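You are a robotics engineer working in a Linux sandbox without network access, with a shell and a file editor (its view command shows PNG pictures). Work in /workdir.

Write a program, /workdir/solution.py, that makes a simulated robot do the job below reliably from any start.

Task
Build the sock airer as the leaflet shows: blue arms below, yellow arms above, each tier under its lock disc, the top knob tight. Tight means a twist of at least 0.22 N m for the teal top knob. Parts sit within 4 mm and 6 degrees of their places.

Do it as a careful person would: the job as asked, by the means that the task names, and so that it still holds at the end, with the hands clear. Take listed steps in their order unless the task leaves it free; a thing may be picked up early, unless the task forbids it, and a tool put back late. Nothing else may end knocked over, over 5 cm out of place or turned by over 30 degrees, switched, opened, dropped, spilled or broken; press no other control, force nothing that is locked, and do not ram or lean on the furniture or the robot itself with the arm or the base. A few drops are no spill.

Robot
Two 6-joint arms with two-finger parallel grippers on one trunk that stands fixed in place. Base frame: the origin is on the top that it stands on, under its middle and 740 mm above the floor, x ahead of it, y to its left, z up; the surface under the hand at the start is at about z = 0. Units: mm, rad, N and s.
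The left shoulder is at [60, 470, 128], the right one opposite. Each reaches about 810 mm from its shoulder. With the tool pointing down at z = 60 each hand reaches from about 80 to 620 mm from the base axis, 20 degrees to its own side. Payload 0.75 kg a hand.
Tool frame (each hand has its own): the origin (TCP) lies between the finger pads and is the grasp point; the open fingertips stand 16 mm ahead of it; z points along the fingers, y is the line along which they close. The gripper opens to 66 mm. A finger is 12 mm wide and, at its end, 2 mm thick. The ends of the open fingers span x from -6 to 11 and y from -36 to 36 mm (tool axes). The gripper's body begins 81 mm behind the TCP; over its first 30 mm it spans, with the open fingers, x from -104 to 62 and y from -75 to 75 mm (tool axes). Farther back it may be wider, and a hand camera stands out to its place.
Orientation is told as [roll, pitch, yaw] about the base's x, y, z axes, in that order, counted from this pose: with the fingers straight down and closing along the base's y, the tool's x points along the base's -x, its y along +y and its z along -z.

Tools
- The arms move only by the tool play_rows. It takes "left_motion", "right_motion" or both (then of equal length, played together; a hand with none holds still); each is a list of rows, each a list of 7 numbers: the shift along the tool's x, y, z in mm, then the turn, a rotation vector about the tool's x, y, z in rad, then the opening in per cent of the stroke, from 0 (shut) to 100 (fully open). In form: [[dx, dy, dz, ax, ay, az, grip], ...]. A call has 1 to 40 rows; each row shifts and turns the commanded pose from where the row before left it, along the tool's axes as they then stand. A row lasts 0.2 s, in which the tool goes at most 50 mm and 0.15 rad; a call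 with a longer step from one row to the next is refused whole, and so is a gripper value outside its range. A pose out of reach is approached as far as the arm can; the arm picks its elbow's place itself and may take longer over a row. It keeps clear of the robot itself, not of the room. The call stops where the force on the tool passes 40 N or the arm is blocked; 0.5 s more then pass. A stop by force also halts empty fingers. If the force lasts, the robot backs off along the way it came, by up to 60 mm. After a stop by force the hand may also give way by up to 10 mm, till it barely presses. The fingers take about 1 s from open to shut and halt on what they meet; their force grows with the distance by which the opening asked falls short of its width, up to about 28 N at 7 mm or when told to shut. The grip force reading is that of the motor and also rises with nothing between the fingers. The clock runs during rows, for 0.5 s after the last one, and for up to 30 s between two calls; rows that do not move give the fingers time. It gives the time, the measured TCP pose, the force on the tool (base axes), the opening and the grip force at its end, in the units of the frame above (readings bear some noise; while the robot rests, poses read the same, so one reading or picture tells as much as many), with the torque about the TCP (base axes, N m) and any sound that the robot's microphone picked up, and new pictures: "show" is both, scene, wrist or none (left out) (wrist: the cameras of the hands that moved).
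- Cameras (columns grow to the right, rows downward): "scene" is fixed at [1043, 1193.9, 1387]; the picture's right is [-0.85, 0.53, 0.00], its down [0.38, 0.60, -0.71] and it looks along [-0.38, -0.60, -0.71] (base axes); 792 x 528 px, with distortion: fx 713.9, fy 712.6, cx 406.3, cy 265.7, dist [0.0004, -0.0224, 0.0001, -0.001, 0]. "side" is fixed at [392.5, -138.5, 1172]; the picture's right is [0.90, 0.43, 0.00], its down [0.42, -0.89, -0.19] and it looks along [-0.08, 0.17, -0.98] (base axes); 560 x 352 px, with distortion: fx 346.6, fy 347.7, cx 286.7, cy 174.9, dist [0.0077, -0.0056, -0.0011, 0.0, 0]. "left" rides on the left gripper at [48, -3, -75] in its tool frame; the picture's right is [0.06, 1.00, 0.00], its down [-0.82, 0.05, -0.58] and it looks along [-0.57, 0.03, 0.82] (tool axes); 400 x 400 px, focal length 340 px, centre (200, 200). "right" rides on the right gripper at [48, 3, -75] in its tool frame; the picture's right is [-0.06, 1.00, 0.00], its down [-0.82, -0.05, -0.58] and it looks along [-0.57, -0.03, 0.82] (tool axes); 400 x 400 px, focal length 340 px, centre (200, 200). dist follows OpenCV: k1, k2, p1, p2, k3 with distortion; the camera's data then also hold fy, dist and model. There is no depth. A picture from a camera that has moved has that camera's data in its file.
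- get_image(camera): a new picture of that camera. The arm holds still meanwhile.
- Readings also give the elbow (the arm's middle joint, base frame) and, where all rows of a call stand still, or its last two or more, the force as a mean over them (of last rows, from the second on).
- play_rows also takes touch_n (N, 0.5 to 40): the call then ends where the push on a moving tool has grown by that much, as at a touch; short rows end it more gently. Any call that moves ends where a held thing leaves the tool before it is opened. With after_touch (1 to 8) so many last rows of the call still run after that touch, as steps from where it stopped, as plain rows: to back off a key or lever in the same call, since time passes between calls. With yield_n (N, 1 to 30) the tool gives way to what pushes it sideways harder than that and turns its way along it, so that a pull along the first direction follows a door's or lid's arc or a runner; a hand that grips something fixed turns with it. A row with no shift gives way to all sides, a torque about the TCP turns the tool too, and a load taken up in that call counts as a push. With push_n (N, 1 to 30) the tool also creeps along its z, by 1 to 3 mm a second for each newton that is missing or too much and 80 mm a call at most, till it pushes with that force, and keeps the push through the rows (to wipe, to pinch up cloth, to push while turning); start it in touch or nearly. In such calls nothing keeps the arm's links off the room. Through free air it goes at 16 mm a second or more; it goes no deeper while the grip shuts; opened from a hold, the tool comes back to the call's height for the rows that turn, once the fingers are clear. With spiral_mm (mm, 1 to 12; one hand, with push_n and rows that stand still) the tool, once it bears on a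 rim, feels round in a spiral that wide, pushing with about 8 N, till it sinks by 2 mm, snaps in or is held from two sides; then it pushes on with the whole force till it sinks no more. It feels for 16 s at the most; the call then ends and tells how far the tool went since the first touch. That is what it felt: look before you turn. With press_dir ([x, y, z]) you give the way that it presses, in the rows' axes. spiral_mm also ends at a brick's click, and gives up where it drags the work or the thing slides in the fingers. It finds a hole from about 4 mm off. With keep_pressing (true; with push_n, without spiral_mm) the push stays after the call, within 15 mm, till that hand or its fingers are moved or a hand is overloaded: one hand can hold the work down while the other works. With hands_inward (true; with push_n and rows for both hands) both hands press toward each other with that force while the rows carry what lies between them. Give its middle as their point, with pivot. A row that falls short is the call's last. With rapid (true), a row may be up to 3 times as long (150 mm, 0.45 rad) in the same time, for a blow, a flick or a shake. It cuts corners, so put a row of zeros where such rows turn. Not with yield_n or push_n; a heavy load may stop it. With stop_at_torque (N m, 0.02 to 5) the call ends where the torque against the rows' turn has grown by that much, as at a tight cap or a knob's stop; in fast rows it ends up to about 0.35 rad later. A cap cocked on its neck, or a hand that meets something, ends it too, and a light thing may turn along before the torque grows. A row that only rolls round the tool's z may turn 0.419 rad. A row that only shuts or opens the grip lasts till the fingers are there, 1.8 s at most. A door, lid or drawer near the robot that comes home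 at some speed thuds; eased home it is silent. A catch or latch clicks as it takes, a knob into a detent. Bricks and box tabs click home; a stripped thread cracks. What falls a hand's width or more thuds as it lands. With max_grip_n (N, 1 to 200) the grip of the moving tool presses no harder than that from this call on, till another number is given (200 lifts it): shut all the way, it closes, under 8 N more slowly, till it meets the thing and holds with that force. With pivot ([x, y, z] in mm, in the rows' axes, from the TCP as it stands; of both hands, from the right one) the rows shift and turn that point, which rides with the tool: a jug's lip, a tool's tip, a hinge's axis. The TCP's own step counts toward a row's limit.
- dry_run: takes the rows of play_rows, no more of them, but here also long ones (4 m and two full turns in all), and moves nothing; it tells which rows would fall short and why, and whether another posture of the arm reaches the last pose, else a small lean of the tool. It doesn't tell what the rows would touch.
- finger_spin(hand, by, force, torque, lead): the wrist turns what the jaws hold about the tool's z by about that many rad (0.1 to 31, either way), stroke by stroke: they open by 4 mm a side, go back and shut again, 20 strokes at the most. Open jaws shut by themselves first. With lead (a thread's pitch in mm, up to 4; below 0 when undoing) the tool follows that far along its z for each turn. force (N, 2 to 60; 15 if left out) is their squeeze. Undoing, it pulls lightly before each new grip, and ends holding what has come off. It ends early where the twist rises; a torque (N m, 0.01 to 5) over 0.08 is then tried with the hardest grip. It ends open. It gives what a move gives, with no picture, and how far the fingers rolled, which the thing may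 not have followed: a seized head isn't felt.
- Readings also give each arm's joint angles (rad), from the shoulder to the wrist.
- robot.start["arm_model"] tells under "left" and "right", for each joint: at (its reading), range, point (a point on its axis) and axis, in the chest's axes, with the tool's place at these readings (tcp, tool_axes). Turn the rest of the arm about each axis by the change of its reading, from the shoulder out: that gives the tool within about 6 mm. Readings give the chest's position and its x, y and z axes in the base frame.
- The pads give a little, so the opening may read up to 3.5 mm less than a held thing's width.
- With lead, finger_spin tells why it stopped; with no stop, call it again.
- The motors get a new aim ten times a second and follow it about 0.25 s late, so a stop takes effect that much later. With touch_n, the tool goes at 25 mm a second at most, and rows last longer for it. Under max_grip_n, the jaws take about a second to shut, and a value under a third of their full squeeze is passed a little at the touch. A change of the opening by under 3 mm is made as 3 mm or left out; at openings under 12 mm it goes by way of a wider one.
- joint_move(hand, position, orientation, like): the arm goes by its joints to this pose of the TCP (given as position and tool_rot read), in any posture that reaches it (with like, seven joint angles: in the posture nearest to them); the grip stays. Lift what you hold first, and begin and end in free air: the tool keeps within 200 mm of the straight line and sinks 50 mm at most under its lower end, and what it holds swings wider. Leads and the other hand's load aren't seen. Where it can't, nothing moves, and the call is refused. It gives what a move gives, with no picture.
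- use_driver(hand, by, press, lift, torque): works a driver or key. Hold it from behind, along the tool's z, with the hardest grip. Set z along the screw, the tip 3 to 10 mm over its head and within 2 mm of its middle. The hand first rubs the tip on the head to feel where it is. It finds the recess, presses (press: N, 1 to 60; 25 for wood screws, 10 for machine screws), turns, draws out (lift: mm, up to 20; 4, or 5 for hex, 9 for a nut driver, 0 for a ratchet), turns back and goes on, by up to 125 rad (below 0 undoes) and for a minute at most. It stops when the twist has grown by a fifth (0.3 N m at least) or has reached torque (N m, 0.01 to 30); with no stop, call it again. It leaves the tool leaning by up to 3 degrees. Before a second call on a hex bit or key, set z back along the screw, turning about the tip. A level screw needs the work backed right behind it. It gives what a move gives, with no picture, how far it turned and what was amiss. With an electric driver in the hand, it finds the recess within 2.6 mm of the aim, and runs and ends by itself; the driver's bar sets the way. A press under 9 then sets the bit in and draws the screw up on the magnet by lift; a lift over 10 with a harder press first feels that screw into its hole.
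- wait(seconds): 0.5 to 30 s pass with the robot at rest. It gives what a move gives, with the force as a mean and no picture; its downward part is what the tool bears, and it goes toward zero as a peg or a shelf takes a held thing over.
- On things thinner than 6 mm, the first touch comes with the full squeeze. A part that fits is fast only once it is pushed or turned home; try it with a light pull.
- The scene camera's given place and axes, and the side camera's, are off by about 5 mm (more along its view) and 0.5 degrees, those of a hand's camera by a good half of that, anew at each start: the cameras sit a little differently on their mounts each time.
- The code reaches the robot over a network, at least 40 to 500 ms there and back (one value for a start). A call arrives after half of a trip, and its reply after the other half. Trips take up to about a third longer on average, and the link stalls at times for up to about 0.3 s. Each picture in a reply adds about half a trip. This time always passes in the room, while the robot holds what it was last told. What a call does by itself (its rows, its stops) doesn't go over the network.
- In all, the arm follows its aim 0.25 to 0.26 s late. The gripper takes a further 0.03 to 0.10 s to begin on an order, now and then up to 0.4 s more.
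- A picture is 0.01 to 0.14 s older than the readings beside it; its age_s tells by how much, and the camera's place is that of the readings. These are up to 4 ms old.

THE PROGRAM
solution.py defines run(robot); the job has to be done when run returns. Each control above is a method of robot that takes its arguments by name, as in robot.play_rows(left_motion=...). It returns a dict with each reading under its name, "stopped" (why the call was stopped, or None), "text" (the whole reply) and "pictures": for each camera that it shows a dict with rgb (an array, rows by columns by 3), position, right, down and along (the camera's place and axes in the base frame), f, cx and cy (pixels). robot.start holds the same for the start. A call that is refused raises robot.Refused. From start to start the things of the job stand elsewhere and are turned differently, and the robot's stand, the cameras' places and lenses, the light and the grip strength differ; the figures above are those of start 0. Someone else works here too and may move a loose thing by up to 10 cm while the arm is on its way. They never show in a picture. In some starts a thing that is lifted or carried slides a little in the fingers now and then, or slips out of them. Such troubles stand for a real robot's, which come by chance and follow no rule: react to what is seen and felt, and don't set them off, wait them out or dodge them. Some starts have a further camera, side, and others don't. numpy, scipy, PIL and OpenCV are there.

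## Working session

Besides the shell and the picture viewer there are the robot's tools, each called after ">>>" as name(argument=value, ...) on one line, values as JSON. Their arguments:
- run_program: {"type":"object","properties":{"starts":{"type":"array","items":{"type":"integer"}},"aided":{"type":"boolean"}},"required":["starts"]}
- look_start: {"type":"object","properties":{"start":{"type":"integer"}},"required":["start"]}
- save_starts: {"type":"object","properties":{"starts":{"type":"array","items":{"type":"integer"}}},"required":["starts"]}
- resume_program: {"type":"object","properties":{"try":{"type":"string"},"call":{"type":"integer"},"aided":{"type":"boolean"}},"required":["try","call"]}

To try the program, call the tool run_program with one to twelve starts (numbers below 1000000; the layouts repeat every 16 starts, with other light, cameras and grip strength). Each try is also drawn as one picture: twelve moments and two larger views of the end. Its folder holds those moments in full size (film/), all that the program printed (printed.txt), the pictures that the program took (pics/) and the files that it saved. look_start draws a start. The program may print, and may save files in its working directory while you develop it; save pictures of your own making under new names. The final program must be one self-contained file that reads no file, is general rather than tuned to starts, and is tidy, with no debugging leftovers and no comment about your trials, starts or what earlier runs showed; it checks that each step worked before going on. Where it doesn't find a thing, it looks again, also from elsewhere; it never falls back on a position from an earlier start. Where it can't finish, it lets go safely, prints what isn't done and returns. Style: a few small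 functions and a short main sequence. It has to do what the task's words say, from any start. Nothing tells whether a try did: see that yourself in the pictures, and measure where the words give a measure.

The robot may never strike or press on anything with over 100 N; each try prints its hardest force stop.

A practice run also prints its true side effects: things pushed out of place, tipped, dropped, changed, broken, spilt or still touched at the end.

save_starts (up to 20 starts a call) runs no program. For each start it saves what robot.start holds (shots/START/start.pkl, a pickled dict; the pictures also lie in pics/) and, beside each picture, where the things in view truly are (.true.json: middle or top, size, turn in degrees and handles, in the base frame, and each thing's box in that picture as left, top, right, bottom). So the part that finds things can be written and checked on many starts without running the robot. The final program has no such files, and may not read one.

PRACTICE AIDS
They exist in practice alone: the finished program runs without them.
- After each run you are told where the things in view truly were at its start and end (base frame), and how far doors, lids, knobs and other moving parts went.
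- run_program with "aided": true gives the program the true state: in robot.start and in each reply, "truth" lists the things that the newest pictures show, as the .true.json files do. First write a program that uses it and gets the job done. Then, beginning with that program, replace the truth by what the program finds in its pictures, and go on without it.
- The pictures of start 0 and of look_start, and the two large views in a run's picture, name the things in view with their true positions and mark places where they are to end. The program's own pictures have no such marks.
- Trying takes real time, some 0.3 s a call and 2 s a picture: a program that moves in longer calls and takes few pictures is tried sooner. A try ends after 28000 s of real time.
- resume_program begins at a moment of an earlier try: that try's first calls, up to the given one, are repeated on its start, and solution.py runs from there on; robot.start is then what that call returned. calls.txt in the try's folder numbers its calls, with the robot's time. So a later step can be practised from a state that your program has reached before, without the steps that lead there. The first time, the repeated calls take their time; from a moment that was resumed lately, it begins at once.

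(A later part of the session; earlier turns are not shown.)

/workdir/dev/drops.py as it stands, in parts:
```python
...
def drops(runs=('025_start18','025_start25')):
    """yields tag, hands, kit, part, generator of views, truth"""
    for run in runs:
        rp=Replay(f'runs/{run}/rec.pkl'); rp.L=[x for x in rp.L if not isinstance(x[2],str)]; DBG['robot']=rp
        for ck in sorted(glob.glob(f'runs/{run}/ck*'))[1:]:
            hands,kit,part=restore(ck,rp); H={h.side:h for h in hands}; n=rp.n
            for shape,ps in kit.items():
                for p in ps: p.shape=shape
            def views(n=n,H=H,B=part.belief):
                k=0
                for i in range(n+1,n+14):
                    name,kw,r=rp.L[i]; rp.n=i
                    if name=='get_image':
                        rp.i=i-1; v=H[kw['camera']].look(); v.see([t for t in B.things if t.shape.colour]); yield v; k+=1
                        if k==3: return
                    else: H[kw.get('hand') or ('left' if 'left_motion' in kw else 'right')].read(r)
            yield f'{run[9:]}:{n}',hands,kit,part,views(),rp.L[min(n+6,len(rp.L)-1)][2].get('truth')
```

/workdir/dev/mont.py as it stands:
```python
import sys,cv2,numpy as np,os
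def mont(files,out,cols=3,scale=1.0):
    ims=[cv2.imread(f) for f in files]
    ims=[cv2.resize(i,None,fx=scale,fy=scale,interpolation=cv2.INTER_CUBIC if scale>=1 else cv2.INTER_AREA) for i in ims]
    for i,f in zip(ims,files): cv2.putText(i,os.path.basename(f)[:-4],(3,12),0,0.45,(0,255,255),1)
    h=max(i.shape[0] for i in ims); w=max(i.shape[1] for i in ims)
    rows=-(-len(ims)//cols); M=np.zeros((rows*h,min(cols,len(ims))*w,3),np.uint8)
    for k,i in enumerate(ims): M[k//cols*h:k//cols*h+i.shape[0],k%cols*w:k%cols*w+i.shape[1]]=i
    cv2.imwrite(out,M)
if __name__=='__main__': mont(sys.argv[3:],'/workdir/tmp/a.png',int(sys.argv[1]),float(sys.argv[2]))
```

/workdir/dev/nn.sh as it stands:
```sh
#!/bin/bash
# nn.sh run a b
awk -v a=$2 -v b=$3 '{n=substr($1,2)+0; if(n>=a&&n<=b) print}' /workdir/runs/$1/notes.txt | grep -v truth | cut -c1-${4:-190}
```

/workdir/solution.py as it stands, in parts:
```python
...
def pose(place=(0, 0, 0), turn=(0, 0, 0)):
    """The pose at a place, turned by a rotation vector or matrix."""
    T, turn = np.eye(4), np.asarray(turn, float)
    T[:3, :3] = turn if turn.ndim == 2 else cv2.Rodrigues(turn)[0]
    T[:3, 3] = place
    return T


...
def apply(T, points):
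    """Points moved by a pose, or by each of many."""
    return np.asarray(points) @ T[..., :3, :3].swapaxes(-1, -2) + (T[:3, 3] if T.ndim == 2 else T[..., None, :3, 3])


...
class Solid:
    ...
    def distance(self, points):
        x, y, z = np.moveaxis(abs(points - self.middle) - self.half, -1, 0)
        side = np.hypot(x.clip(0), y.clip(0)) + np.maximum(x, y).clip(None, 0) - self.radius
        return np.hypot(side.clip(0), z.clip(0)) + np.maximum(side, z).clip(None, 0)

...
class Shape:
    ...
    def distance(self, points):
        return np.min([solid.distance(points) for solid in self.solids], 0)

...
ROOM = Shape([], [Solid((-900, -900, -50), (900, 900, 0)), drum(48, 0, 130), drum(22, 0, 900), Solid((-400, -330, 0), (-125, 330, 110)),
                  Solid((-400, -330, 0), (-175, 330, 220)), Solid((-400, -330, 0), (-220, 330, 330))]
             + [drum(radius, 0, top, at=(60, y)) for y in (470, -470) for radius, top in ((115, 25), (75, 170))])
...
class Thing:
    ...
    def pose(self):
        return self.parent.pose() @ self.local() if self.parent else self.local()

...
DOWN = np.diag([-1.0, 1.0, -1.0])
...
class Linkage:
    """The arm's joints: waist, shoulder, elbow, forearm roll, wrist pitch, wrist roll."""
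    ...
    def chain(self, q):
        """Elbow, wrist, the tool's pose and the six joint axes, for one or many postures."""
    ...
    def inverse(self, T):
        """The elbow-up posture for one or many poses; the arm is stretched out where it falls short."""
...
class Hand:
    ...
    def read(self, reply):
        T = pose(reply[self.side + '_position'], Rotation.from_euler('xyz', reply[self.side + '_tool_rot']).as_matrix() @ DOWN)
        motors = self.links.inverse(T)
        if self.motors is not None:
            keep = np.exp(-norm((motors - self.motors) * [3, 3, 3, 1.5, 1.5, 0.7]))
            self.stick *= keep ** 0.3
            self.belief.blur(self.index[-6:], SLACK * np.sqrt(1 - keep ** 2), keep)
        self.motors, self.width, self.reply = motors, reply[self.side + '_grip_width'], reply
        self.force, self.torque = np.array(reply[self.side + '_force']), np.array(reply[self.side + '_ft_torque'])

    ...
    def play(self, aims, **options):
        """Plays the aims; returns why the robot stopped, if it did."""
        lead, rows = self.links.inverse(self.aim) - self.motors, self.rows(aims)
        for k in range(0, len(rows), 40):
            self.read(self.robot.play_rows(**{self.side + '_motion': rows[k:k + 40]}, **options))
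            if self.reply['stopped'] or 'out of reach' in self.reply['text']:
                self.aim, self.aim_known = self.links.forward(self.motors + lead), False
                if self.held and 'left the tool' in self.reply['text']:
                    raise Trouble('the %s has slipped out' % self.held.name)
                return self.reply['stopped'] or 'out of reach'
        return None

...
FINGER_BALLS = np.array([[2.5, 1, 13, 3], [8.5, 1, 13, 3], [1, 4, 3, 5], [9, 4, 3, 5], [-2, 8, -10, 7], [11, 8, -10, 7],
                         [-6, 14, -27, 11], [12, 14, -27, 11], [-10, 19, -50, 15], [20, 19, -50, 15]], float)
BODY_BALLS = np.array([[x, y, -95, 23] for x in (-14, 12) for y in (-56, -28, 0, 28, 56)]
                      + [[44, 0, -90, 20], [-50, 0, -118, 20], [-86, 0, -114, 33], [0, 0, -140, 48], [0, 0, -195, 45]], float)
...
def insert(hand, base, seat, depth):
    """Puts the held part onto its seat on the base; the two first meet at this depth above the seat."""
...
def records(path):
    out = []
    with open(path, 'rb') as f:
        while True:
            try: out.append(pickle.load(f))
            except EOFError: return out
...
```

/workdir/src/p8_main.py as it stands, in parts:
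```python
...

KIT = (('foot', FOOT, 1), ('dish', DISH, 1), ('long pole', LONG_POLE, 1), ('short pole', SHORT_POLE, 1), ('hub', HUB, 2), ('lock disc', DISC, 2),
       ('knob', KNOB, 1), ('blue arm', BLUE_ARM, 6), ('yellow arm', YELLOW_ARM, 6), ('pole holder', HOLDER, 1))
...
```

View /workdir/runs/026_start31/film.png

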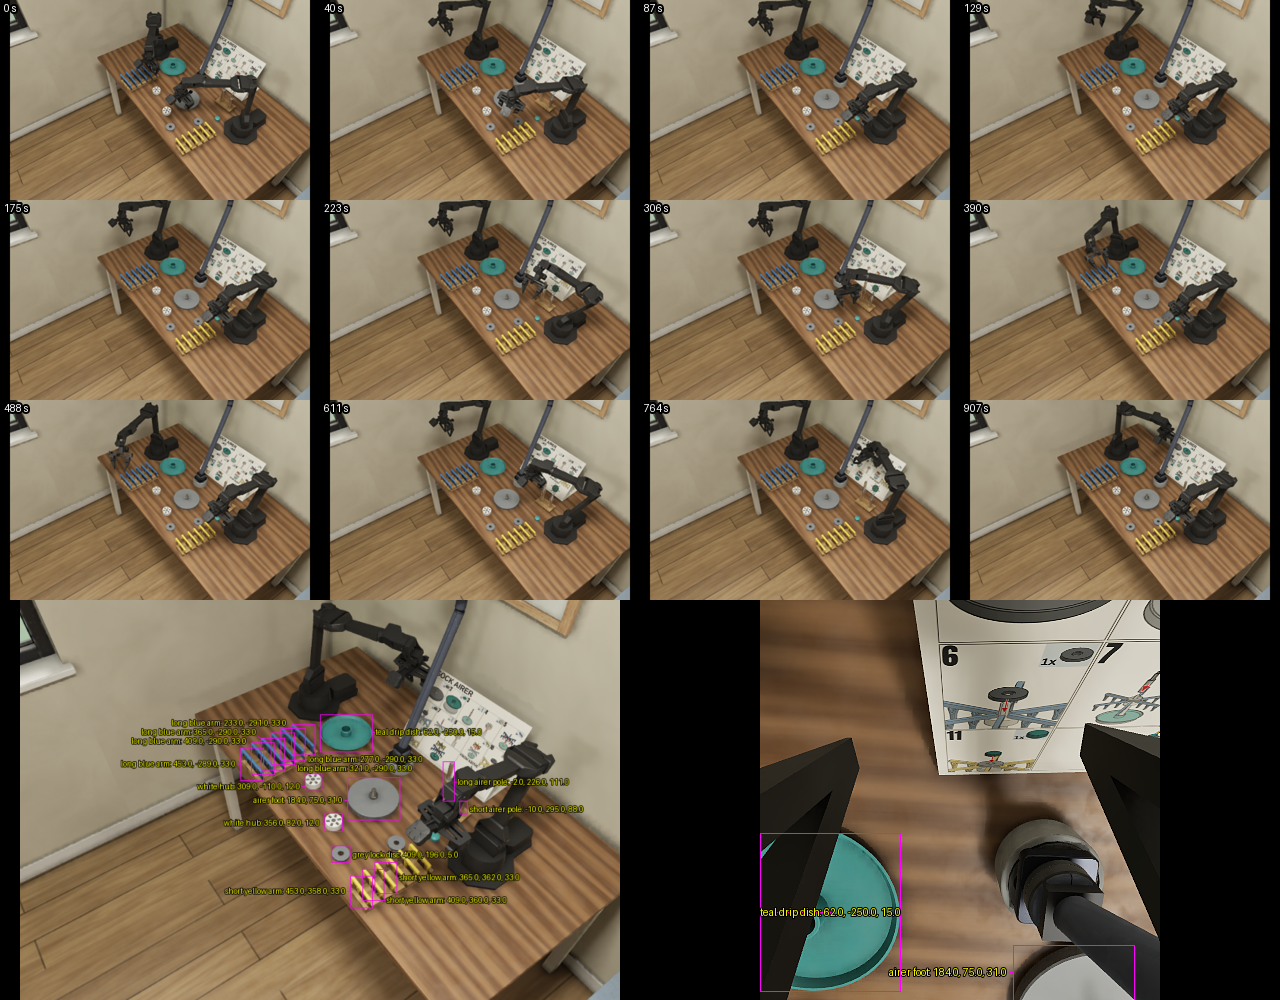

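```bash
cd /workdir && grep -n "see [a-z]* !\?\(hub\|lock disc\)([^ ]*$" runs/026_start31/notes.txt | head -24 | cut -c1-120; grep -o "^\[[0-9]*\]\|!\?lock disc([0-9.]*,[0-9]*" runs/026_start31/notes.txt | tr '\n' ' ' | sed 's/\(\[[0-9]*\] \)*\(\[[0-9]*\]\)/\2/g; s/lock disc//g' | cut -c1-1500
```

```text
4:[6] see left !hub(0.61,145,0.0mm,0.0d)
5:[6] see left lock disc(0.70,88,12.2mm,2.3d)
7:[9] see left !hub(0.33,124,0.0mm,0.0d)
8:[9] see left hub(0.74,145,6.8mm,24.5d)
9:[9] see left lock disc(1.00,78,1.9mm,0.2d)
10:[12] see left lock disc(0.83,72,15.2mm,1.5d)
11:[12] see left !hub(0.25,129,0.0mm,0.0d)
25:[16] see left !hub(0.27,139,0.0mm,0.0d)
42:[32] see right !hub(0.23,141,0.0mm,0.0d)
47:[38] see left !hub(0.23,145,0.0mm,0.0d)
50:[40] see left !hub(0.22,147,0.0mm,0.0d)
55:[48] see left !hub(0.21,143,0.0mm,0.0d)
59:[56] see left !hub(0.23,149,0.0mm,0.0d)
62:[62] see left !hub(0.21,146,0.0mm,0.0d)
64:[64] see left !hub(0.22,148,0.0mm,0.0d)
66:[67] see left !hub(0.23,149,0.0mm,0.0d)
68:[70] see left !hub(0.22,143,0.0mm,0.0d)
70:[73] see left !hub(0.29,149,0.0mm,0.0d)
72:[75] see left !hub(0.32,143,0.0mm,0.0d)
74:[77] see left !hub(0.20,148,0.0mm,0.0d)
76:[79] see left !hub(0.24,146,0.0mm,0.0d)
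78:[81] see left !hub(0.23,146,0.0mm,0.0d)
81:[86] see left !hub(0.30,141,0.0mm,0.0d)
84:[90] see left !hub(0.23,115,0.0mm,0.0d)
[6] (0.70,88 [9] (1.00,78 [12] (0.83,72 [14] (0.86,69 [16] (0.79,67 [22] (0.54,70 [25] (0.48,87 [32] (0.99,21 [38] (0.93,41 [40] (0.79,20 [43] (0.53,78 [46] (0.82,90 [48] !(0.23,30 [51] !(0.44,80 [54] !(0.16,30 !(0.33,24 [56] (0.70,64 [59] !(0.34,91 [64] !(0.14,29 [73] (0.56,82 [75] (0.65,76 [81] (0.76,21 [88] !(0.38,42 [90] (0.46,90 [103] !(0.44,88 [105] !(0.42,86 [112] !(0.31,29 [146] (0.78,67 [149] (0.86,83 [151] (0.80,73 [153] (0.77,75 [156] (0.80,88 [161] (0.87,83 [163] !(0.27,26 [166] (0.77,70 [168] (0.50,78 [172] !(0.19,89 [174] !(0.29,79 [178] !(0.36,72 [183] !(0.45,39 [185] (0.45,91 [187] !(0.39,82 [193] !(0.37,35 [195] !(0.37,57 [232] !(0.07,21 [260] 
```

```bash
cd /workdir && cat > dev/body.py <<'EOF'
import sys; sys.path.insert(0,'/workdir')
from solution import *
import glob,types
for d in sorted(glob.glob('runs/02[46]_*')):
    if not any('robot' in l and 'body' in l for l in open(d+'/notes.txt')): continue
    L=records(d+'/rec.pkl'); start=L[0][2]
    for i,(n,kw,r) in enumerate(L):
        if isinstance(r,dict) and "robot's body" in r.get('text',''):
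            side='left' if 'left_motion' in kw else 'right'
            k=Linkage(start,side)
            T=pose(r[side+'_position'], Rotation.from_euler('xyz', r[side+'_tool_rot']).as_matrix() @ DOWN)
            q=k.inverse(T); e,w,T,_=k.chain(q)
            balls=np.vstack([(FINGER_BALLS+[0,33,0,0])*[1,s,1,1] for s in (1,-1)]+[BODY_BALLS])
            P=np.vstack([apply(T,balls[:,:3]),np.linspace(e,w,6)[:-1]]); R=np.r_[balls[:,3],np.full(5,42)]
            D=np.array([s.distance(P)-R for s in ROOM.solids]); a,b=np.unravel_index(D.argmin(),D.shape)
            t=r['text']; j=t.index('out of reach')
            print(d[5:],i,side,len(kw[side+'_motion']),T[:3,3].round(),'q',q.round(2),'clear %.0f solid %d ball %d'%(D.min(),a,b),P[b].round(),t[j+48:j+56],t[t.index('short by'):][:16])
EOF
python3 dev/body.py
```

```text
026_start23 425 left 21 [-81.  61. 296.] q [-2.02 -0.01  1.42  0.26  1.33  1.1 ] clear 37 solid 2 ball 9 [-64.  38. 365.] row 17 ( short by 5.0 mm 
026_start23 426 left 11 [-81.  61. 297.] q [-2.02 -0.01  1.42  0.27  1.33  1.1 ] clear 38 solid 2 ball 9 [-65.  37. 366.] row 1 (r short by 6.0 mm 
026_start23 435 left 16 [-74. 107. 177.] q [-1.8  -0.05  1.84 -0.28  1.12 -0.03] clear 9 solid 2 ball 32 [-47.  43. 302.] row 6 (r short by 5.0 mm 
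026_start23 469 left 8 [-30. 125. 185.] q [-1.82 -0.01  1.73 -0.    1.41  0.31] clear 38 solid 2 ball 32 [-76.  54. 300.] row 6 (r short by 9.0 mm 
026_start23 475 left 26 [-90. 106. 212.] q [-1.85 -0.05  1.73 -0.23  1.22 -0.33] clear 9 solid 2 ball 32 [-48.  42. 333.] row 20 ( short by 7.0 mm 
026_start23 700 left 19 [-65.  82. 232.] q [-1.93  0.06  1.5   0.09  1.43  1.41] clear 32 solid 2 ball 9 [-58.  37. 291.] row 10 ( short by 6.0 mm 
026_start23 723 left 6 [-43. 100. 143.] q [-1.8   0.12  1.71 -0.08  1.31  1.73] clear 16 solid 2 ball 29 [-45.  42. 237.] row 5 (r short by 3.0 mm 
026_start23 1031 left 29 [-103.   73.  297.] q [-2.02  0.18  1.12  0.14  1.71  1.5 ] clear 42 solid 5 ball 32 [-191.  122.  399.] row 10 ( short by 3.0 mm 
026_start23 1033 left 21 [-100.   75.  296.] q [-2.01  0.17  1.14  0.12  1.7   1.44] clear 44 solid 5 ball 32 [-188.  119.  400.] row 3 (r short by 4.0 mm 
026_start23 1091 left 7 [-30.  55. 278.] q [-2.05  0.02  1.52  0.62  1.37  1.75] clear 22 solid 2 ball 1 [-42.  19. 276.] row 6 (r short by 24.0 mm
026_start23 1093 left 3 [-30.  54. 278.] q [-2.05  0.02  1.53  0.62  1.37  1.74] clear 22 solid 2 ball 1 [-42.  19. 276.] row 1 (r short by 16.0 mm
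026_start23 1096 left 22 [-61.  82. 231.] q [-2.04 -0.01  1.63  0.36  1.3  -0.2 ] clear 45 solid 2 ball 8 [-27.  77. 296.] row 12 ( short by 3.0 mm 
026_start23 1098 left 15 [-61.  83. 229.] q [-2.04 -0.01  1.63  0.36  1.3  -0.2 ] clear 45 solid 2 ball 8 [-27.  77. 294.] row 1 (r short by 3.0 mm 
026_start23 1099 left 30 [-61.  83. 229.] q [-2.04 -0.01  1.63  0.36  1.3  -0.2 ] clear 45 solid 2 ball 8 [-27.  77. 293.] row 1 (r short by 15.0 mm
026_start23 1121 left 8 [-70. 126. 190.] q [-1.86 -0.04  1.75 -0.13  1.32  0.  ] clear 35 solid 2 ball 32 [-74.  51. 312.] row 6 (r short by 8.0 mm 
026_start23 1123 left 3 [-71. 124. 191.] q [-1.86 -0.03  1.75 -0.13  1.32 -0.  ] clear 35 solid 2 ball 32 [-75.  50. 312.] row 1 (r short by 11.0 mm
026_start23 1125 left 7 [-71. 124. 191.] q [-1.86 -0.03  1.74 -0.13  1.32  0.  ] clear 35 solid 2 ball 32 [-75.  49. 313.] row 1 (r short by 3.0 mm 
026_start23 1384 left 3 [-34.  61. 249.] q [-2.09  0.06  1.57  0.66  1.39  1.65] clear 26 solid 2 ball 1 [-45.  25. 245.] row 2 (r short by 5.0 mm 
026_start23 1390 left 17 [-32.  61. 241.] q [-2.02  0.02  1.6   0.52  1.31  1.5 ] clear 19 solid 2 ball 1 [-37.  24. 241.] row 15 ( short by 10.0 mm
026_start23 1622 left 5 [-97. 140. 327.] q [-1.94  0.11  1.11 -0.15  1.96 -0.28] clear 51 solid 2 ball 32 [-96.  45. 433.] row 3 (r short by 9.0 mm 
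026_start23 1624 left 18 [-87. 134. 315.] q [-1.9   0.07  1.2  -0.15  1.88 -0.1 ] clear 51 solid 2 ball 32 [-96.  45. 426.] row 5 (r short by 11.0 mm
026_start25 346 right 4 [ 172. -373.   98.] q [ 0.95 -0.44  2.48 -0.18  1.36 -0.66] clear 18 solid 9 ball 9 [ 122. -381.  153.] row 3 (r short by 7.0 mm 
026_start31 242 right 5 [-19. -58. 274.] q [ 2.04  0.07  1.46 -0.61  1.48 -1.8 ] clear 13 solid 2 ball 11 [-30. -23. 268.] row 3 (r short by 5.0 mm 
026_start31 257 right 9 [-143.  -87.  248.] q [1.92 0.15 1.35 0.29 1.51 1.78] clear 23 solid 4 ball 1 [-159.  -54.  241.] row 8 (r short by 5.0 mm 
026_start31 259 right 4 [-143.  -86.  248.] q [1.92 0.15 1.35 0.29 1.51 1.78] clear 23 solid 4 ball 1 [-159.  -54.  241.] row 1 (r short by 22.0 mm
026_start31 260 right 24 [-137.  -87.  248.] q [1.92 0.14 1.36 0.29 1.5  1.77] clear 26 solid 2 ball 32 [-21. -78. 330.] row 2 (r short by 11.0 mm
```

```bash
cd /workdir && python3 - <<'EOF'
import json,cv2,numpy as np
ims=[]
for n in ('scene','side'):
    c=json.load(open('start0/pics/000_%s.json'%n)); im=cv2.imread('shots/0/pics/000_%s.png'%n) 
    if im is None: im=cv2.imread('start0/pics/000_%s.png'%n)
    R=np.array([c['right'],c['down'],c['along']]); p=np.array(c['position'])
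    k=2; im=cv2.resize(im,None,fx=k,fy=k,interpolation=cv2.INTER_CUBIC)
    for lean,col in ((0,(0,0,255)),(-0.2,(0,255,0)),(-0.35,(255,0,255))):
        for z in range(0,900,50):
            v=R@(np.array([lean*max(0,z-100),0,z])-p); u=(v[:2]/v[2]*c.get('f',c.get('fx'))+[c['cx'],c['cy']])*k
            cv2.circle(im,tuple(int(x) for x in u),2,col,-1)
    ims.append(im)
a=ims[0][0:560,800:1300]; b=ims[1]
H=max(a.shape[0],b.shape[0]); out=np.zeros((H,a.shape[1]+b.shape[1],3),np.uint8); out[:a.shape[0],:a.shape[1]]=a; out[:b.shape[0],a.shape[1]:]=b
cv2.imwrite('tmp/a.png',out)
EOF
```

```text
(no output)
```

View /workdir/tmp/a.png

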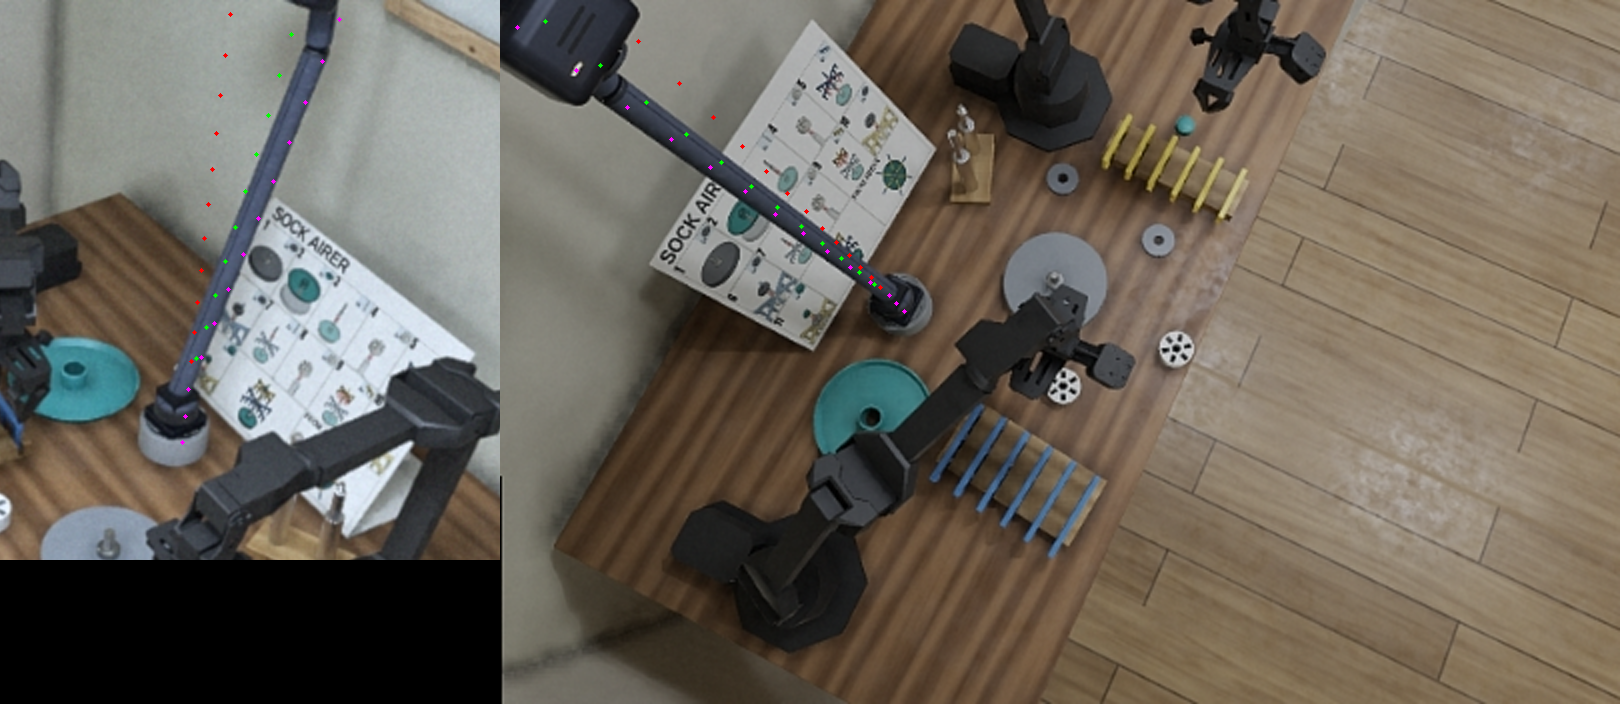

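```bash
cd /workdir && bash dev/nn.sh 026_start27 60 160 200 | grep -v "reach \|stage\|slid" | tail -42; ls runs/026_start27/v01[1-5]*
```

```text
[92] set down left t 334.3 [319.34 454.69  17.09] err [-0.55 -0.09 -0.22] [ 0.01 -0.16  0.01] F [-0.5  0.2 17. ] T [ 0.23  0.65 -0.01] w 55.1
[95] see left lock disc(0.86,97,0.7mm,0.1d)
[95] FOOT [248.98  37.47  -0.16] -25.02683626449099 [175.  50.   0.] 29.999999999999996
[95] PLAN foot left 0.006047279884736071 [ 0.    5.04 56.3 ] 10.000000000000012 [-0.   -0.98  0.17]
[98] see left foot(0.88,170,1.8mm,1.2d)
[100] see left foot(0.83,115,1.4mm,0.8d)
[102] at grasp left t 350.1 [252.13  42.81  55.91] err [ 0.87 -0.5  -0.52] [-0.28  0.06  0.14] F [-0.5 -1.4  1.1] T [ 0.05  0.01 -0.02] w 31.1
[116] eased left t 372.6 [184.83  54.67  53.5 ]  F [-2.2 -3.9 -6.1] T [-0.14 -0.03 -0.22] w 13.8
[119] see left foot(0.92,147,1.8mm,1.3d)
[121] see left foot(0.87,170,0.7mm,0.5d)
[121] FOOT [182.14  50.95   0.04] -31.04134301682528 [175.  50.   0.] 29.999999999999996
[121] FOOT [182.14  50.95   0.04] -31.04134301682528 [175.  50.   0.] 29.999999999999996
[121] CHECKPOINT
[121] PLAN dish right 0.1295222161214741 [ 0.    5.04 27.3 ] 10.000000000000012 [-0.   -0.98  0.17]
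[124] see right dish(0.99,84,6.0mm,0.2d)
[126] see right dish(1.00,78,1.1mm,0.2d)
[128] at grasp right t 394.6 [  59.23 -201.09   28.39] err [-0.42  0.74  0.78] [ 0.18 -0.02 -0.1 ] F [-0.2  0.6  2.2] T [-0.12  0.02 -0.02] w 59.1
[130] lifted right t 398.1 [  60.83 -201.39   71.35]  F [-0.8  0.2 -3. ] T [ 0.09  0.02 -0.01] w 40.8
[131] see right dish(1.00,61,0.7mm,0.1d)
[131] HOLD dish [-0.12 -0.   -0.49] [-0.    0.14 -0.  ]
[131] peek [10.  0.  0.] 1.0
[134] see right dish(0.98,60,0.2mm,0.1d)
[134] HOLD dish [ 0.04  0.01 -0.15] [0.01 0.13 0.  ]
[134] see right !foot(0.18,85,0.0mm,0.0d)
[134] see right !foot(0.22,80,0.0mm,0.0d)
[134] TROUBLE cannot see the foot
[140] set down right t 423.8 [  59.71 -201.13   28.68] err [0.04 0.67 1.79] [-0.01  0.07  0.16] F [ 0.5 -2.2 19.5] T [-0.26  0.11  0.02] w 40.5
[143] see right dish(1.00,75,1.0mm,0.0d)
[143] PLAN dish right 0.17400940809467166 [ 0.    5.04 27.3 ] 10.000000000000012 [-0.   -0.98  0.17]
[145] see right dish(1.00,83,0.4mm,0.1d)
[147] see right dish(1.00,79,0.9mm,0.1d)
[149] at grasp right t 434.7 [  59.24 -199.95   27.59] err [-0.43  1.04 -0.07] [-0.09  0.2  -0.01] F [ 0.  -0.1  2.5] T [-0.11  0.03 -0.02] w 59.1
[151] lifted right t 438.2 [  60.19 -200.25   70.43]  F [-0.2 -0.4 -3.8] T [ 0.14  0.01 -0.02] w 40.5
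[152] see right dish(1.00,59,0.3mm,0.4d)
[152] HOLD dish [ 0.13 -0.   -0.25] [0.21 0.29 0.11]
[152] peek [0. 0. 0.] 1.0
[156] see right !dish(0.31,59,0.0mm,0.0d)
[156] see right dish(0.98,61,2.6mm,0.7d)
[156] HOLD dish [-0.01  0.06  2.52] [-0.04  0.74 -0.03]
[156] see right !foot(0.26,74,0.0mm,0.0d)
[156] see right !foot(0.31,75,0.0mm,0.0d)
[156] TROUBLE cannot see the foot
runs/026_start27/v0119_left.jpg
runs/026_start27/v0121_left.jpg
runs/026_start27/v0124_right.jpg
runs/026_start27/v0126_right.jpg
runs/026_start27/v0131_right.jpg
runs/026_start27/v0134_right.jpg
runs/026_start27/v0143_right.jpg
runs/026_start27/v0145_right.jpg
runs/026_start27/v0147_right.jpg
runs/026_start27/v0152_right.jpg
runs/026_start27/v0156_right.jpg
```

```bash
cd /workdir && python3 dev/mont.py 3 0.6 runs/026_start27/v0121_left.jpg runs/026_start27/v0134_right.jpg runs/026_start27/v0156_right.jpg; grep truth runs/026_start27/notes.txt | sed -n 1,8p | cut -c1-260; bash dev/nn.sh 026_start27 156 215 150 | grep -v "reach \|stage\|slid" | grep "foot\|TROUBLE\|GONE\|peek"
```

```text
[95]    truth [('airer foo', [229.0, 24.0, 31.0], 93.0, 0)]
[121]    truth [('airer foo', [163.0, 39.0, 31.0], 88.0, 0)]
[121]    truth [('airer foo', [163.0, 39.0, 31.0], 88.0, 0)]
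[121]    truth [('airer foo', [163.0, 39.0, 31.0], 88.0, 0)]
[134]    truth [('airer foo', [163.0, 39.0, 31.0], 88.0, 0), ('teal drip', [153.0, 64.0, 90.0], -69.0, 2), ('long aire', [40.0, 185.0, 111.0], 74.0, 0), ('white hub', [411.0, 187.0, 12.0], 111.0, 0), ('long blue', [423.0, -241.0, 33.0], 102.0, 0), ('long blue'
[156]    truth [('airer foo', [163.0, 39.0, 31.0], 88.0, 0), ('teal drip', [159.0, 54.0, 88.0], -75.0, 1), ('long aire', [40.0, 185.0, 111.0], 74.0, 0), ('white hub', [411.0, 187.0, 12.0], 111.0, 0), ('long blue', [423.0, -241.0, 33.0], 102.0, 0), ('long blue'
[177]    truth [('airer foo', [163.0, 39.0, 31.0], 88.0, 0), ('teal drip', [154.0, 63.0, 88.0], -58.0, 1), ('long aire', [40.0, 185.0, 111.0], 74.0, 0), ('white hub', [411.0, 187.0, 12.0], 111.0, 0), ('long blue', [423.0, -241.0, 33.0], 102.0, 0), ('long blue'
[198]    truth [('airer foo', [163.0, 39.0, 31.0], 88.0, 0), ('teal drip', [155.0, 34.0, 92.0], -43.0, 0), ('long aire', [40.0, 185.0, 111.0], 74.0, 0), ('white hub', [411.0, 187.0, 12.0], 111.0, 0), ('long blue', [423.0, -241.0, 33.0], 102.0, 0), ('long blue'
[156] see right !foot(0.26,74,0.0mm,0.0d)
[156] see right !foot(0.31,75,0.0mm,0.0d)
[156] TROUBLE cannot see the foot
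[174] peek [10.  0.  0.] 1.0
[177] see right !foot(0.50,62,0.0mm,0.0d)
[177] see right !foot(0.54,58,0.0mm,0.0d)
[177] TROUBLE cannot see the foot
[195] peek [20.  0.  0.] 0.5277777777777778
[198] see right !foot(0.00,25,0.0mm,0.0d)
[198] see right !foot(0.00,25,0.0mm,0.0d)
[198] TROUBLE cannot see the foot
[200] GONE dish [177.64  29.53  79.96]
[203] see left !foot(0.33,215,1.4mm,0.2d) hub(0.95,82,1.0mm,0.1d) yellow arm(0.97,50,1.6mm,0.2d) yellow arm(0.87,33,1.4mm,0.2d)
[205] see left !foot(0.40,217,1.8mm,0.3d) !lock disc(0.29,65,1.9mm,0.3d) !blue arm(0.34,69,3.1mm,0.3d) !blue arm(0.26,77,3.1mm,0.3d) !blue arm(0.21,70
[207] see left !foot(0.45,213,0.9mm,0.2d) yellow arm(0.83,28,0.3mm,0.2d) yellow arm(0.79,28,0.3mm,0.2d) yellow arm(0.89,23,0.5mm,0.1d) yellow arm(0.85
[209] see left !foot(0.32,205,1.2mm,0.2d) hub(0.95,96,0.9mm,0.2d) yellow arm(0.58,27,0.9mm,0.2d) yellow arm(0.61,40,0.9mm,0.2d) yellow arm(0.92,41,1.1
[212] see left !foot(0.22,195,0.3mm,0.1d) pole holder(0.89,34,0.5mm,0.0d)
[214] see left !foot(0.34,206,1.3mm,0.5d) !lock disc(0.22,71,1.7mm,0.6d) blue arm(0.47,25,4.5mm,0.5d) blue arm(0.61,24,4.2mm,0.5d) !blue arm(0.04,34,4
```

View /workdir/tmp/a.png

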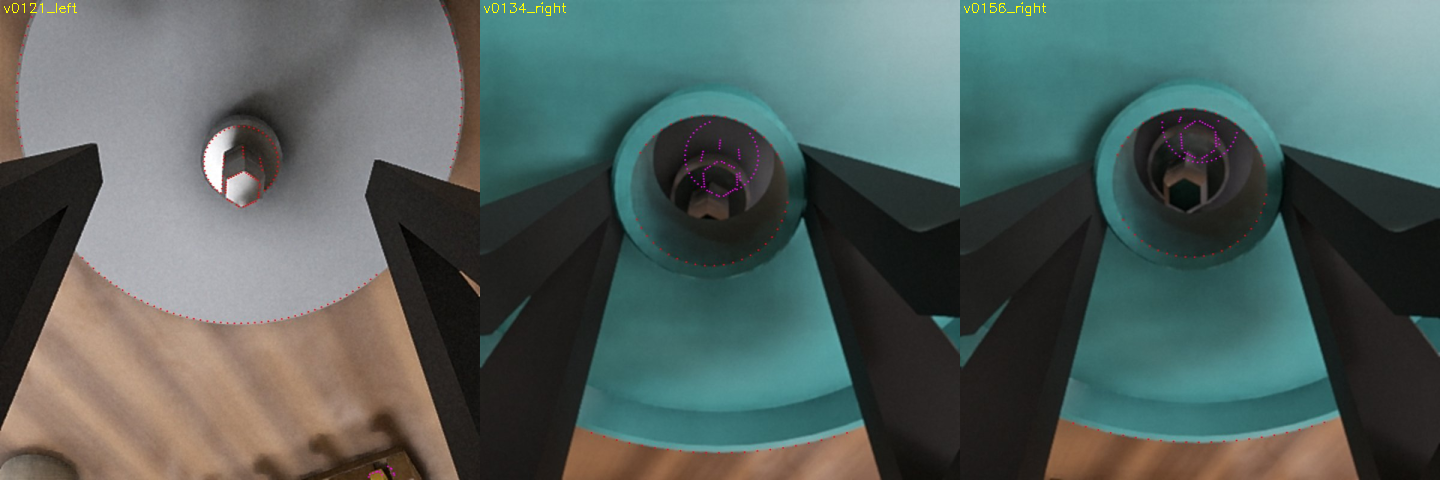

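```bash
cd /workdir && bash dev/nn.sh 026_start30 322 367 130 | grep -v "reach " | cut -c1-125 | head -70
```

```text
[323] see right blue arm(0.79,85,0.4mm,0.1d)
[323] HOLD blue arm [-0.34 -0.07 -0.22] [ 0.02 -0.04 -0.05]
[323] see right hub(0.78,89,0.8mm,0.4d)
[323] see right long pole(0.87,66,0.2mm,0.2d)
[326]    stage 37 [-1.96  0.09  0.89]
[327]    stage 31 [-0.54 -0.31  0.14]
[329]    stage 25.5 [ 0.5  -0.08  0.01]
[330]    stage 17.5 [-0.71 -0.29  2.01] [0.8 7.5 4. ]
[331]    stage 9.5 [-0.33 -0.24  9.96] [-0.9  4.8  9.2]
[332]    WRIGGLE 13.5 [-0.63 -0.77  5.84] [1.7 5.1 6.2]
[333]    WRIGGLE 13.3 [-0.55 -0.31  5.51] [-0.4  6.2  6.1]
[334]    WRIGGLE 12.8 [-0.79  0.69  5.89] [0.2 5.7 5.4]
[335] peek [ 10. -20.  20.] 0.8928571428571429
[338] see right blue arm(0.72,83,0.3mm,0.0d)
[338] HOLD blue arm [-0.27 -0.01 -0.17] [-0.03 -0.01 -0.03]
[338] see right hub(0.77,87,1.3mm,0.4d)
[338] see right long pole(0.85,66,0.1mm,0.2d)
[341]    stage 37 [ 1.55 -0.62 -0.23]
[342]    stage 31 [-0.47 -0.52 -0.67]
[345]    stage 25.5 [-0.74  0.17  0.12]
[346]    stage 17.5 [-0.35  0.01  1.44] [-0.1  7.6  3.6]
[347]    stage 9.5 [-0.55  0.46  9.29] [-1.1  4.9  7.7]
[348]    WRIGGLE 12.8 [-0.57 -0.29  6.06] [-0.3  5.4  5.3]
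[349]    WRIGGLE 12.9 [-1.42 -0.08  5.91] [-0.8  3.8  3.3]
[350]    WRIGGLE 12.8 [-0.42 -0.22  5.69] [-0.3  5.7  7.2]
[351] peek [ 10. -20.  20.] 0.8928571428571429
[354] see right blue arm(0.75,81,0.2mm,0.1d)
[354] HOLD blue arm [-0.16 -0.   -0.09] [-0.02 -0.05 -0.03]
[354] see right hub(0.82,88,1.1mm,0.2d)
[354] see right long pole(0.91,64,0.2mm,0.1d)
[358]    stage 37 [-0.4  -0.29 -1.13]
[359]    stage 31 [ 0.54 -0.11  0.13]
[361]    stage 25.5 [-0.47  0.2   0.58]
[362]    stage 17.5 [-0.7   0.35  1.51] [-0.2  2.3 -1.2]
[363]    stage 9.5 [-0.55 -0.34  9.08] [-0.2  5.5  8.5]
[364]    WRIGGLE 12.6 [-0.78  0.67  6.01] [1.  5.6 6.7]
[365]    WRIGGLE 12.6 [-0.89  0.97  5.92] [0.6 3.5 4.4]
[366]    WRIGGLE 12.5 [-0.6   0.66  5.92] [0.1 5.4 5.7]
[367] TROUBLE the blue arm does not go in
```

```bash
cd /workdir && grep "PLAN" runs/026_start30/notes.txt | sed -n '5,24p' | cut -c1-130; grep "^\[367\].*truth" runs/026_start30/notes.txt | cut -c1-700; bash dev/nn.sh 026_start30 368 420 130 | grep "SEATED\|RESULT\|peek\|HOLD"; python3 dev/mont.py 3 0.65 runs/026_start30/v0323_right.jpg runs/026_start30/v0338_right.jpg runs/026_start30/v0354_right.jpg
```

```text
[140] PLAN foot right 0.007802471159232947 [-0.   -5.04 56.3 ] 10.000000000000012 [0.   0.98 0.17]
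[159] PLAN dish right 0.1272275006161413 [ 0.    5.04 27.3 ] 10.000000000000012 [-0.   -0.98  0.17]
[185] PLAN long pole left 0.03282425704937319 [  4.36   2.52 182.3 ] 10.000000000000012 [-0.85 -0.49  0.17]
[213] PLAN hub right 0.10380026045209764 [-5.04  0.   23.3 ] 10.000000000000012 [ 0.98 -0.    0.17]
[240] PLAN blue arm right 0.947214120224297 [19.  -0.  16.5] 0.0 [-1.  0.  0.]
[268] PLAN blue arm right 0.817160831996884 [19.  -0.  16.5] 0.0 [-1.  0.  0.]
[296] PLAN blue arm right 0.7423821548328894 [21.04 -0.   15.8 ] 10.000000000000012 [-0.98  0.    0.17]
[377] PLAN blue arm right 0.7489120190219121 [21.04 -0.   15.8 ] 10.000000000000012 [-0.98  0.    0.17]
[403] PLAN blue arm right 0.651565963121425 [21.04 -0.   15.8 ] 10.000000000000012 [-0.98  0.    0.17]
[429] PLAN blue arm right 0.6401396789514656 [21.04 -0.   15.8 ] 10.000000000000012 [-0.98  0.    0.17]
[455] PLAN blue arm right 0.8991256511933222 [22.92 -0.   14.75] 19.999999999999993 [-0.94  0.    0.34]
[483] PLAN lock disc left 0.31675878048096917 [-3.56 -3.56 17.81] 10.000000000000012 [0.7  0.7  0.17]
[509] PLAN short pole left 0.3523228117937356 [  7.45   4.3  121.89] 29.99999999999999 [-0.75 -0.43  0.5 ]
[533] PLAN hub right 0.46218324560082946 [-2.23 -8.31 20.89] 29.99999999999999 [0.22 0.84 0.5 ]
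[564] PLAN yellow arm left 1.8390184415432953 [12.6   0.   16.39] 29.99999999999999 [-0.87  0.   -0.5 ]
[592] PLAN yellow arm left 1.8904438992266535 [13.99  0.   11.76] 40.00000000000001 [ 0.77 -0.    0.64]
[621] PLAN yellow arm left 2.461279704284303 [4.88 0.   9.92] 50.0 [ 0.64 -0.    0.77]
[702] PLAN yellow arm left 2.768007522847668 [22.88  0.    9.92] 50.0 [ 0.64 -0.    0.77]
[727] PLAN yellow arm left 1.842332507505299 [27.12 -0.    9.92] 50.0 [-0.64  0.    0.77]
[755] PLAN yellow arm left 1.0291753633073384 [24.6  -0.   13.39] 29.99999999999999 [-0.87  0.    0.5 ]
[367]    truth [('airer foo', [175.0, -13.0, 31.0], 90.0, 0), ('teal drip', [175.0, -14.0, 37.0], 124.0, 0), ('long aire', [176.0, -12.0, 129.0], 30.0, 1), ('white hub', [176.0, -12.0, 162.0], -150.0, 3), ('long blue', [434.0, -269.0, 33.0], 101.0, 0), ('long blue', [391.0, -277.0, 33.0], 101.0, 0), ('long blue', [348.0, -286.0, 33.0], 101.0, 0), ('long blue', [106.0, 28.0, 196.0], 150.0, 5), ('long blue', [250.0, 30.0, 154.0], 30.0, 4), ('long blue', [176.0, 73.0, 153.0], 90.0, 5), ('grey lock', [345.0, 339.0, 5.0], 39.0, 0), ('short air', [13.0, 246.0, 88.0], 114.0, 0), ('white hub', [453.0, 6.0, 12.0], -159.0, 0), ('short yel', [348.0, 198.0, 33.0], 59.0, 0), ('short yel', [310.0, 221.0, 
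[386] HOLD blue arm [ 0.24 -0.03 -0.29] [ 0.08 -0.04  0.18]
[386] peek [ 10. -20.   0.] 0.7976190476190477
[389] HOLD blue arm [-0.29 -0.04 -0.13] [ 0.06 -0.53 -0.05]
[400] SEATED blue arm -1.3925168611643244 0
[403] RESULT blue arm [0.04 0.17 0.02] [ 0.07 -0.25  0.09]
[413] HOLD blue arm [-0.51  0.11 -0.25] [-0.09 -0.26  0.19]
[413] peek [20. 30. 20.] 1.0
[416] HOLD blue arm [-0.21  0.1  -0.17] [-0.11  0.1  -0.  ]
```

View /workdir/tmp/a.png

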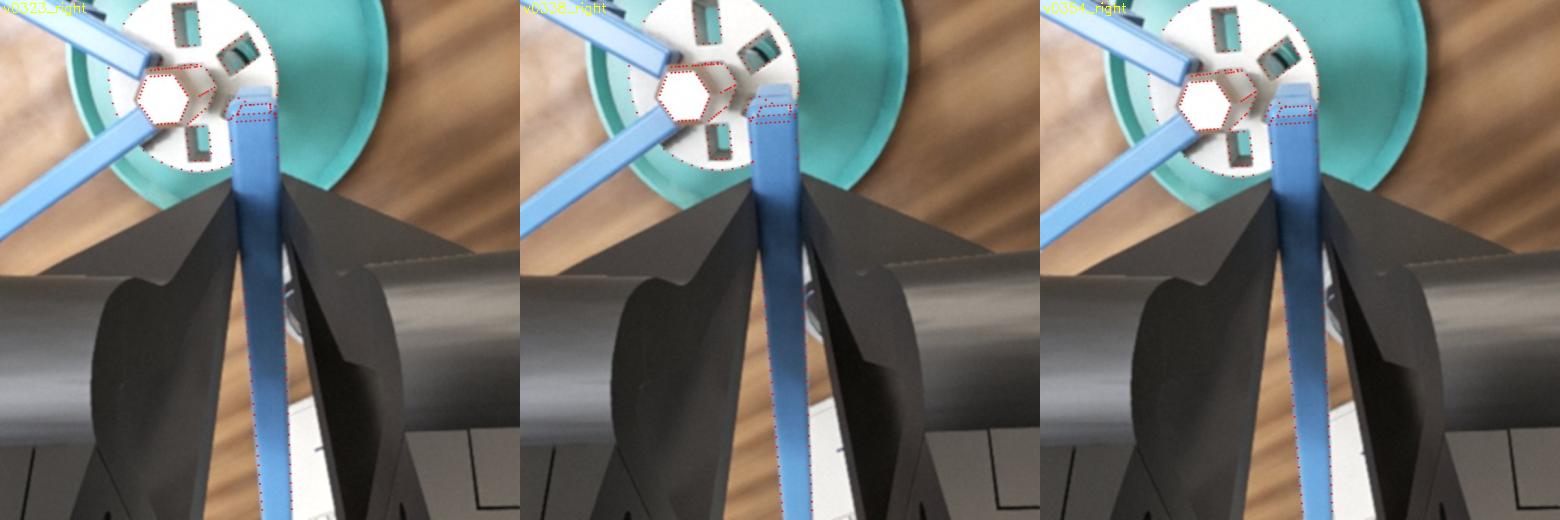

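```bash
cd /workdir && bash dev/nn.sh 026_start30 621 690 130 | grep "see\|peek\|WRIG\|HOLD" | cut -c1-110 | awk '!/WRIG/ || (++n%3==0)'; bash dev/nn.sh 026_start22 498 590 130 | grep "PLAN\|see\|peek\|WRIG\|HOLD\|TROU\|grasp\|set down" | cut -c1-130 | awk '!/WRIG/ || (++n%3==0)'
```

```text
[621] see left yellow arm(0.90,91,0.9mm,0.9d) hub(0.79,76,0.5mm,0.1d) short pole(0.82,33,0.6mm,0.1d)
[625] see left yellow arm(0.86,100,1.3mm,0.3d)
[627] see left yellow arm(0.90,98,0.4mm,0.2d)
[632] see left yellow arm(0.79,63,0.4mm,0.5d)
[632] HOLD yellow arm [0.31 0.1  0.21] [-0.01  0.45  0.11]
[632] peek [ 10. -10.  20.] 0.5833333333333334
[637] see left yellow arm(0.65,63,0.7mm,0.1d)
[637] HOLD yellow arm [0.58 0.03 0.29] [0.02 0.01 0.07]
[637] see left hub(0.74,71,1.2mm,0.2d)
[637] see left short pole(0.90,20,0.2mm,0.1d)
[647]    WRIGGLE -0.5 [-2.08  0.65  5.89] [ 2.6 -5.1  6. ]
[648] peek [ 20. -10.  20.] 0.6071428571428571
[650] see left yellow arm(0.62,63,0.3mm,0.1d)
[650] HOLD yellow arm [ 0.3  -0.    0.06] [ 0.02 -0.04  0.11]
[650] see left hub(0.69,70,2.1mm,0.1d)
[650] see left
[664]    WRIGGLE -0.3 [-1.79  0.37  6.12] [ 2.5 -5.7  5.7]
[665] peek [ 20. -10.  20.] 0.6071428571428571
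[667] see left yellow arm(0.60,66,0.3mm,0.0d)
[667] HOLD yellow arm [0.32 0.   0.04] [-0.01 -0.05  0.01]
[667] see left hub(0.69,67,2.2mm,0.8d)
[667] see left short pole(0.70,24,0.2mm,0.1d)
[676]    WRIGGLE 15.9 [-0.38  0.29  0.4 ] [ 4.3 -5.3  1.9]
[677] peek [ 20. -10.  20.] 0.6071428571428571
[679] see left yellow arm(0.61,63,0.3mm,0.1d)
[679] HOLD yellow arm [ 0.33 -0.    0.03] [ 0.   -0.06  0.05]
[679] see left hub(0.65,65,1.1mm,0.3d)
[679] see left short pole(0.62,23,0.1mm,0.0d)
[689]    WRIGGLE 0.2 [-1.32  0.35  6.01] [ 3.4 -4.7  5.3]
[499] see left yellow arm(1.00,60,1.6mm,0.4d) hub(0.79,62,1.3mm,0.1d) short pole(0.89,35,1.2mm,0.3d)
[499] PLAN yellow arm left 1.9868020360150198 [ 5.99  0.   11.76] 40.00000000000001 [ 0.77 -0.    0.64]
[502] see left yellow arm(0.98,89,1.2mm,0.1d)
[506] see left yellow arm(0.91,74,1.7mm,0.1d)
[508] at grasp left t 1083.7 [319.25 319.53  61.58] err [ 0.21  0.51 -0.12] [ 0.3  -0.08 -0.09] F [ 0.  -0.9  1.9] T [0.05 0.03 0.
[511] see left yellow arm(0.83,49,0.6mm,0.1d)
[511] HOLD yellow arm [0.47 0.12 0.24] [ 0.03  0.11 -0.01]
[511] peek [-60. -50.   0.] 0.8690476190476191
[514] see left yellow arm(0.61,46,0.0mm,0.2d)
[514] HOLD yellow arm [ 0.03  0.05 -0.05] [0.01 0.22 0.09]
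[514] see left hub(0.67,95,0.7mm,0.6d)
[514] see left short pole(0.61,40,0.3mm,0.1d)
[524]    WRIGGLE 12.4 [-0.03 -0.64  0.01] [ 2.  -6.7  3.8]
[525] peek [-60. -50.   0.] 0.8928571428571429
[528] see left yellow arm(0.64,48,0.5mm,0.1d)
[528] HOLD yellow arm [ 0.45 -0.01  0.22] [-0.    0.09 -0.  ]
[528] see left hub(0.73,95,0.5mm,0.1d)
[528] see left short pole(0.65,41,0.3mm,0.0d)
[539]    WRIGGLE 12.4 [ 0.42 -0.34  0.7 ] [ 3.7 -6.7  3.1]
[540] peek [-60. -50.   0.] 0.9047619047619048
[543] see left yellow arm(0.76,46,0.3mm,0.4d)
[543] HOLD yellow arm [ 0.25 -0.01  0.1 ] [0.01 0.35 0.02]
[543] see left hub(0.76,96,0.4mm,0.2d)
[543] see left short pole(0.71,40,0.3mm,0.0d)
[555]    WRIGGLE 12.2 [-1.74 -0.15  3.98] [ 3.1 -5.9  6. ]
[556] peek [-60. -50.   0.] 0.9166666666666666
[559] see left yellow arm(0.76,46,0.1mm,0.2d)
[559] HOLD yellow arm [-0.02 -0.02 -0.09] [ 0.01 -0.17  0.07]
[559] see left hub(0.74,94,0.7mm,0.2d)
[559] see left short pole(0.69,42,0.4mm,0.1d)
[570]    WRIGGLE 10.0 [-1.47  0.85  6.  ] [ 2.1 -5.1  7.3]
[571] TROUBLE the yellow arm does not go in
[580] set down left t 1241.1 [318.75 318.49  58.44] err [-0.25  0.42 -2.41] [ 0.24  0.22 -0.14] F [ 0.3 -2.3  5.1] T [0.33 0.09 0.
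[583] see left !yellow arm(0.47,82,0.0mm,0.0d)
[583] see left yellow arm(0.80,72,10.6mm,2.0d)
[583] PLAN yellow arm left 2.014585674428001 [ 5.99  0.   11.76] 40.00000000000001 [ 0.77 -0.    0.64]
[585] see left yellow arm(0.71,87,0.4mm,0.4d)
[587] see left yellow arm(0.76,72,0.3mm,0.2d)
[589] at grasp left t 1252.3 [320.01 308.71  60.83] err [-0.14 -0.45 -0.86] [-0.03  0.29 -0.11] F [ 0.2 -0.4  1.6] T [0.04 0.04 0.
[590] TROUBLE the fingers missed the yellow arm
```

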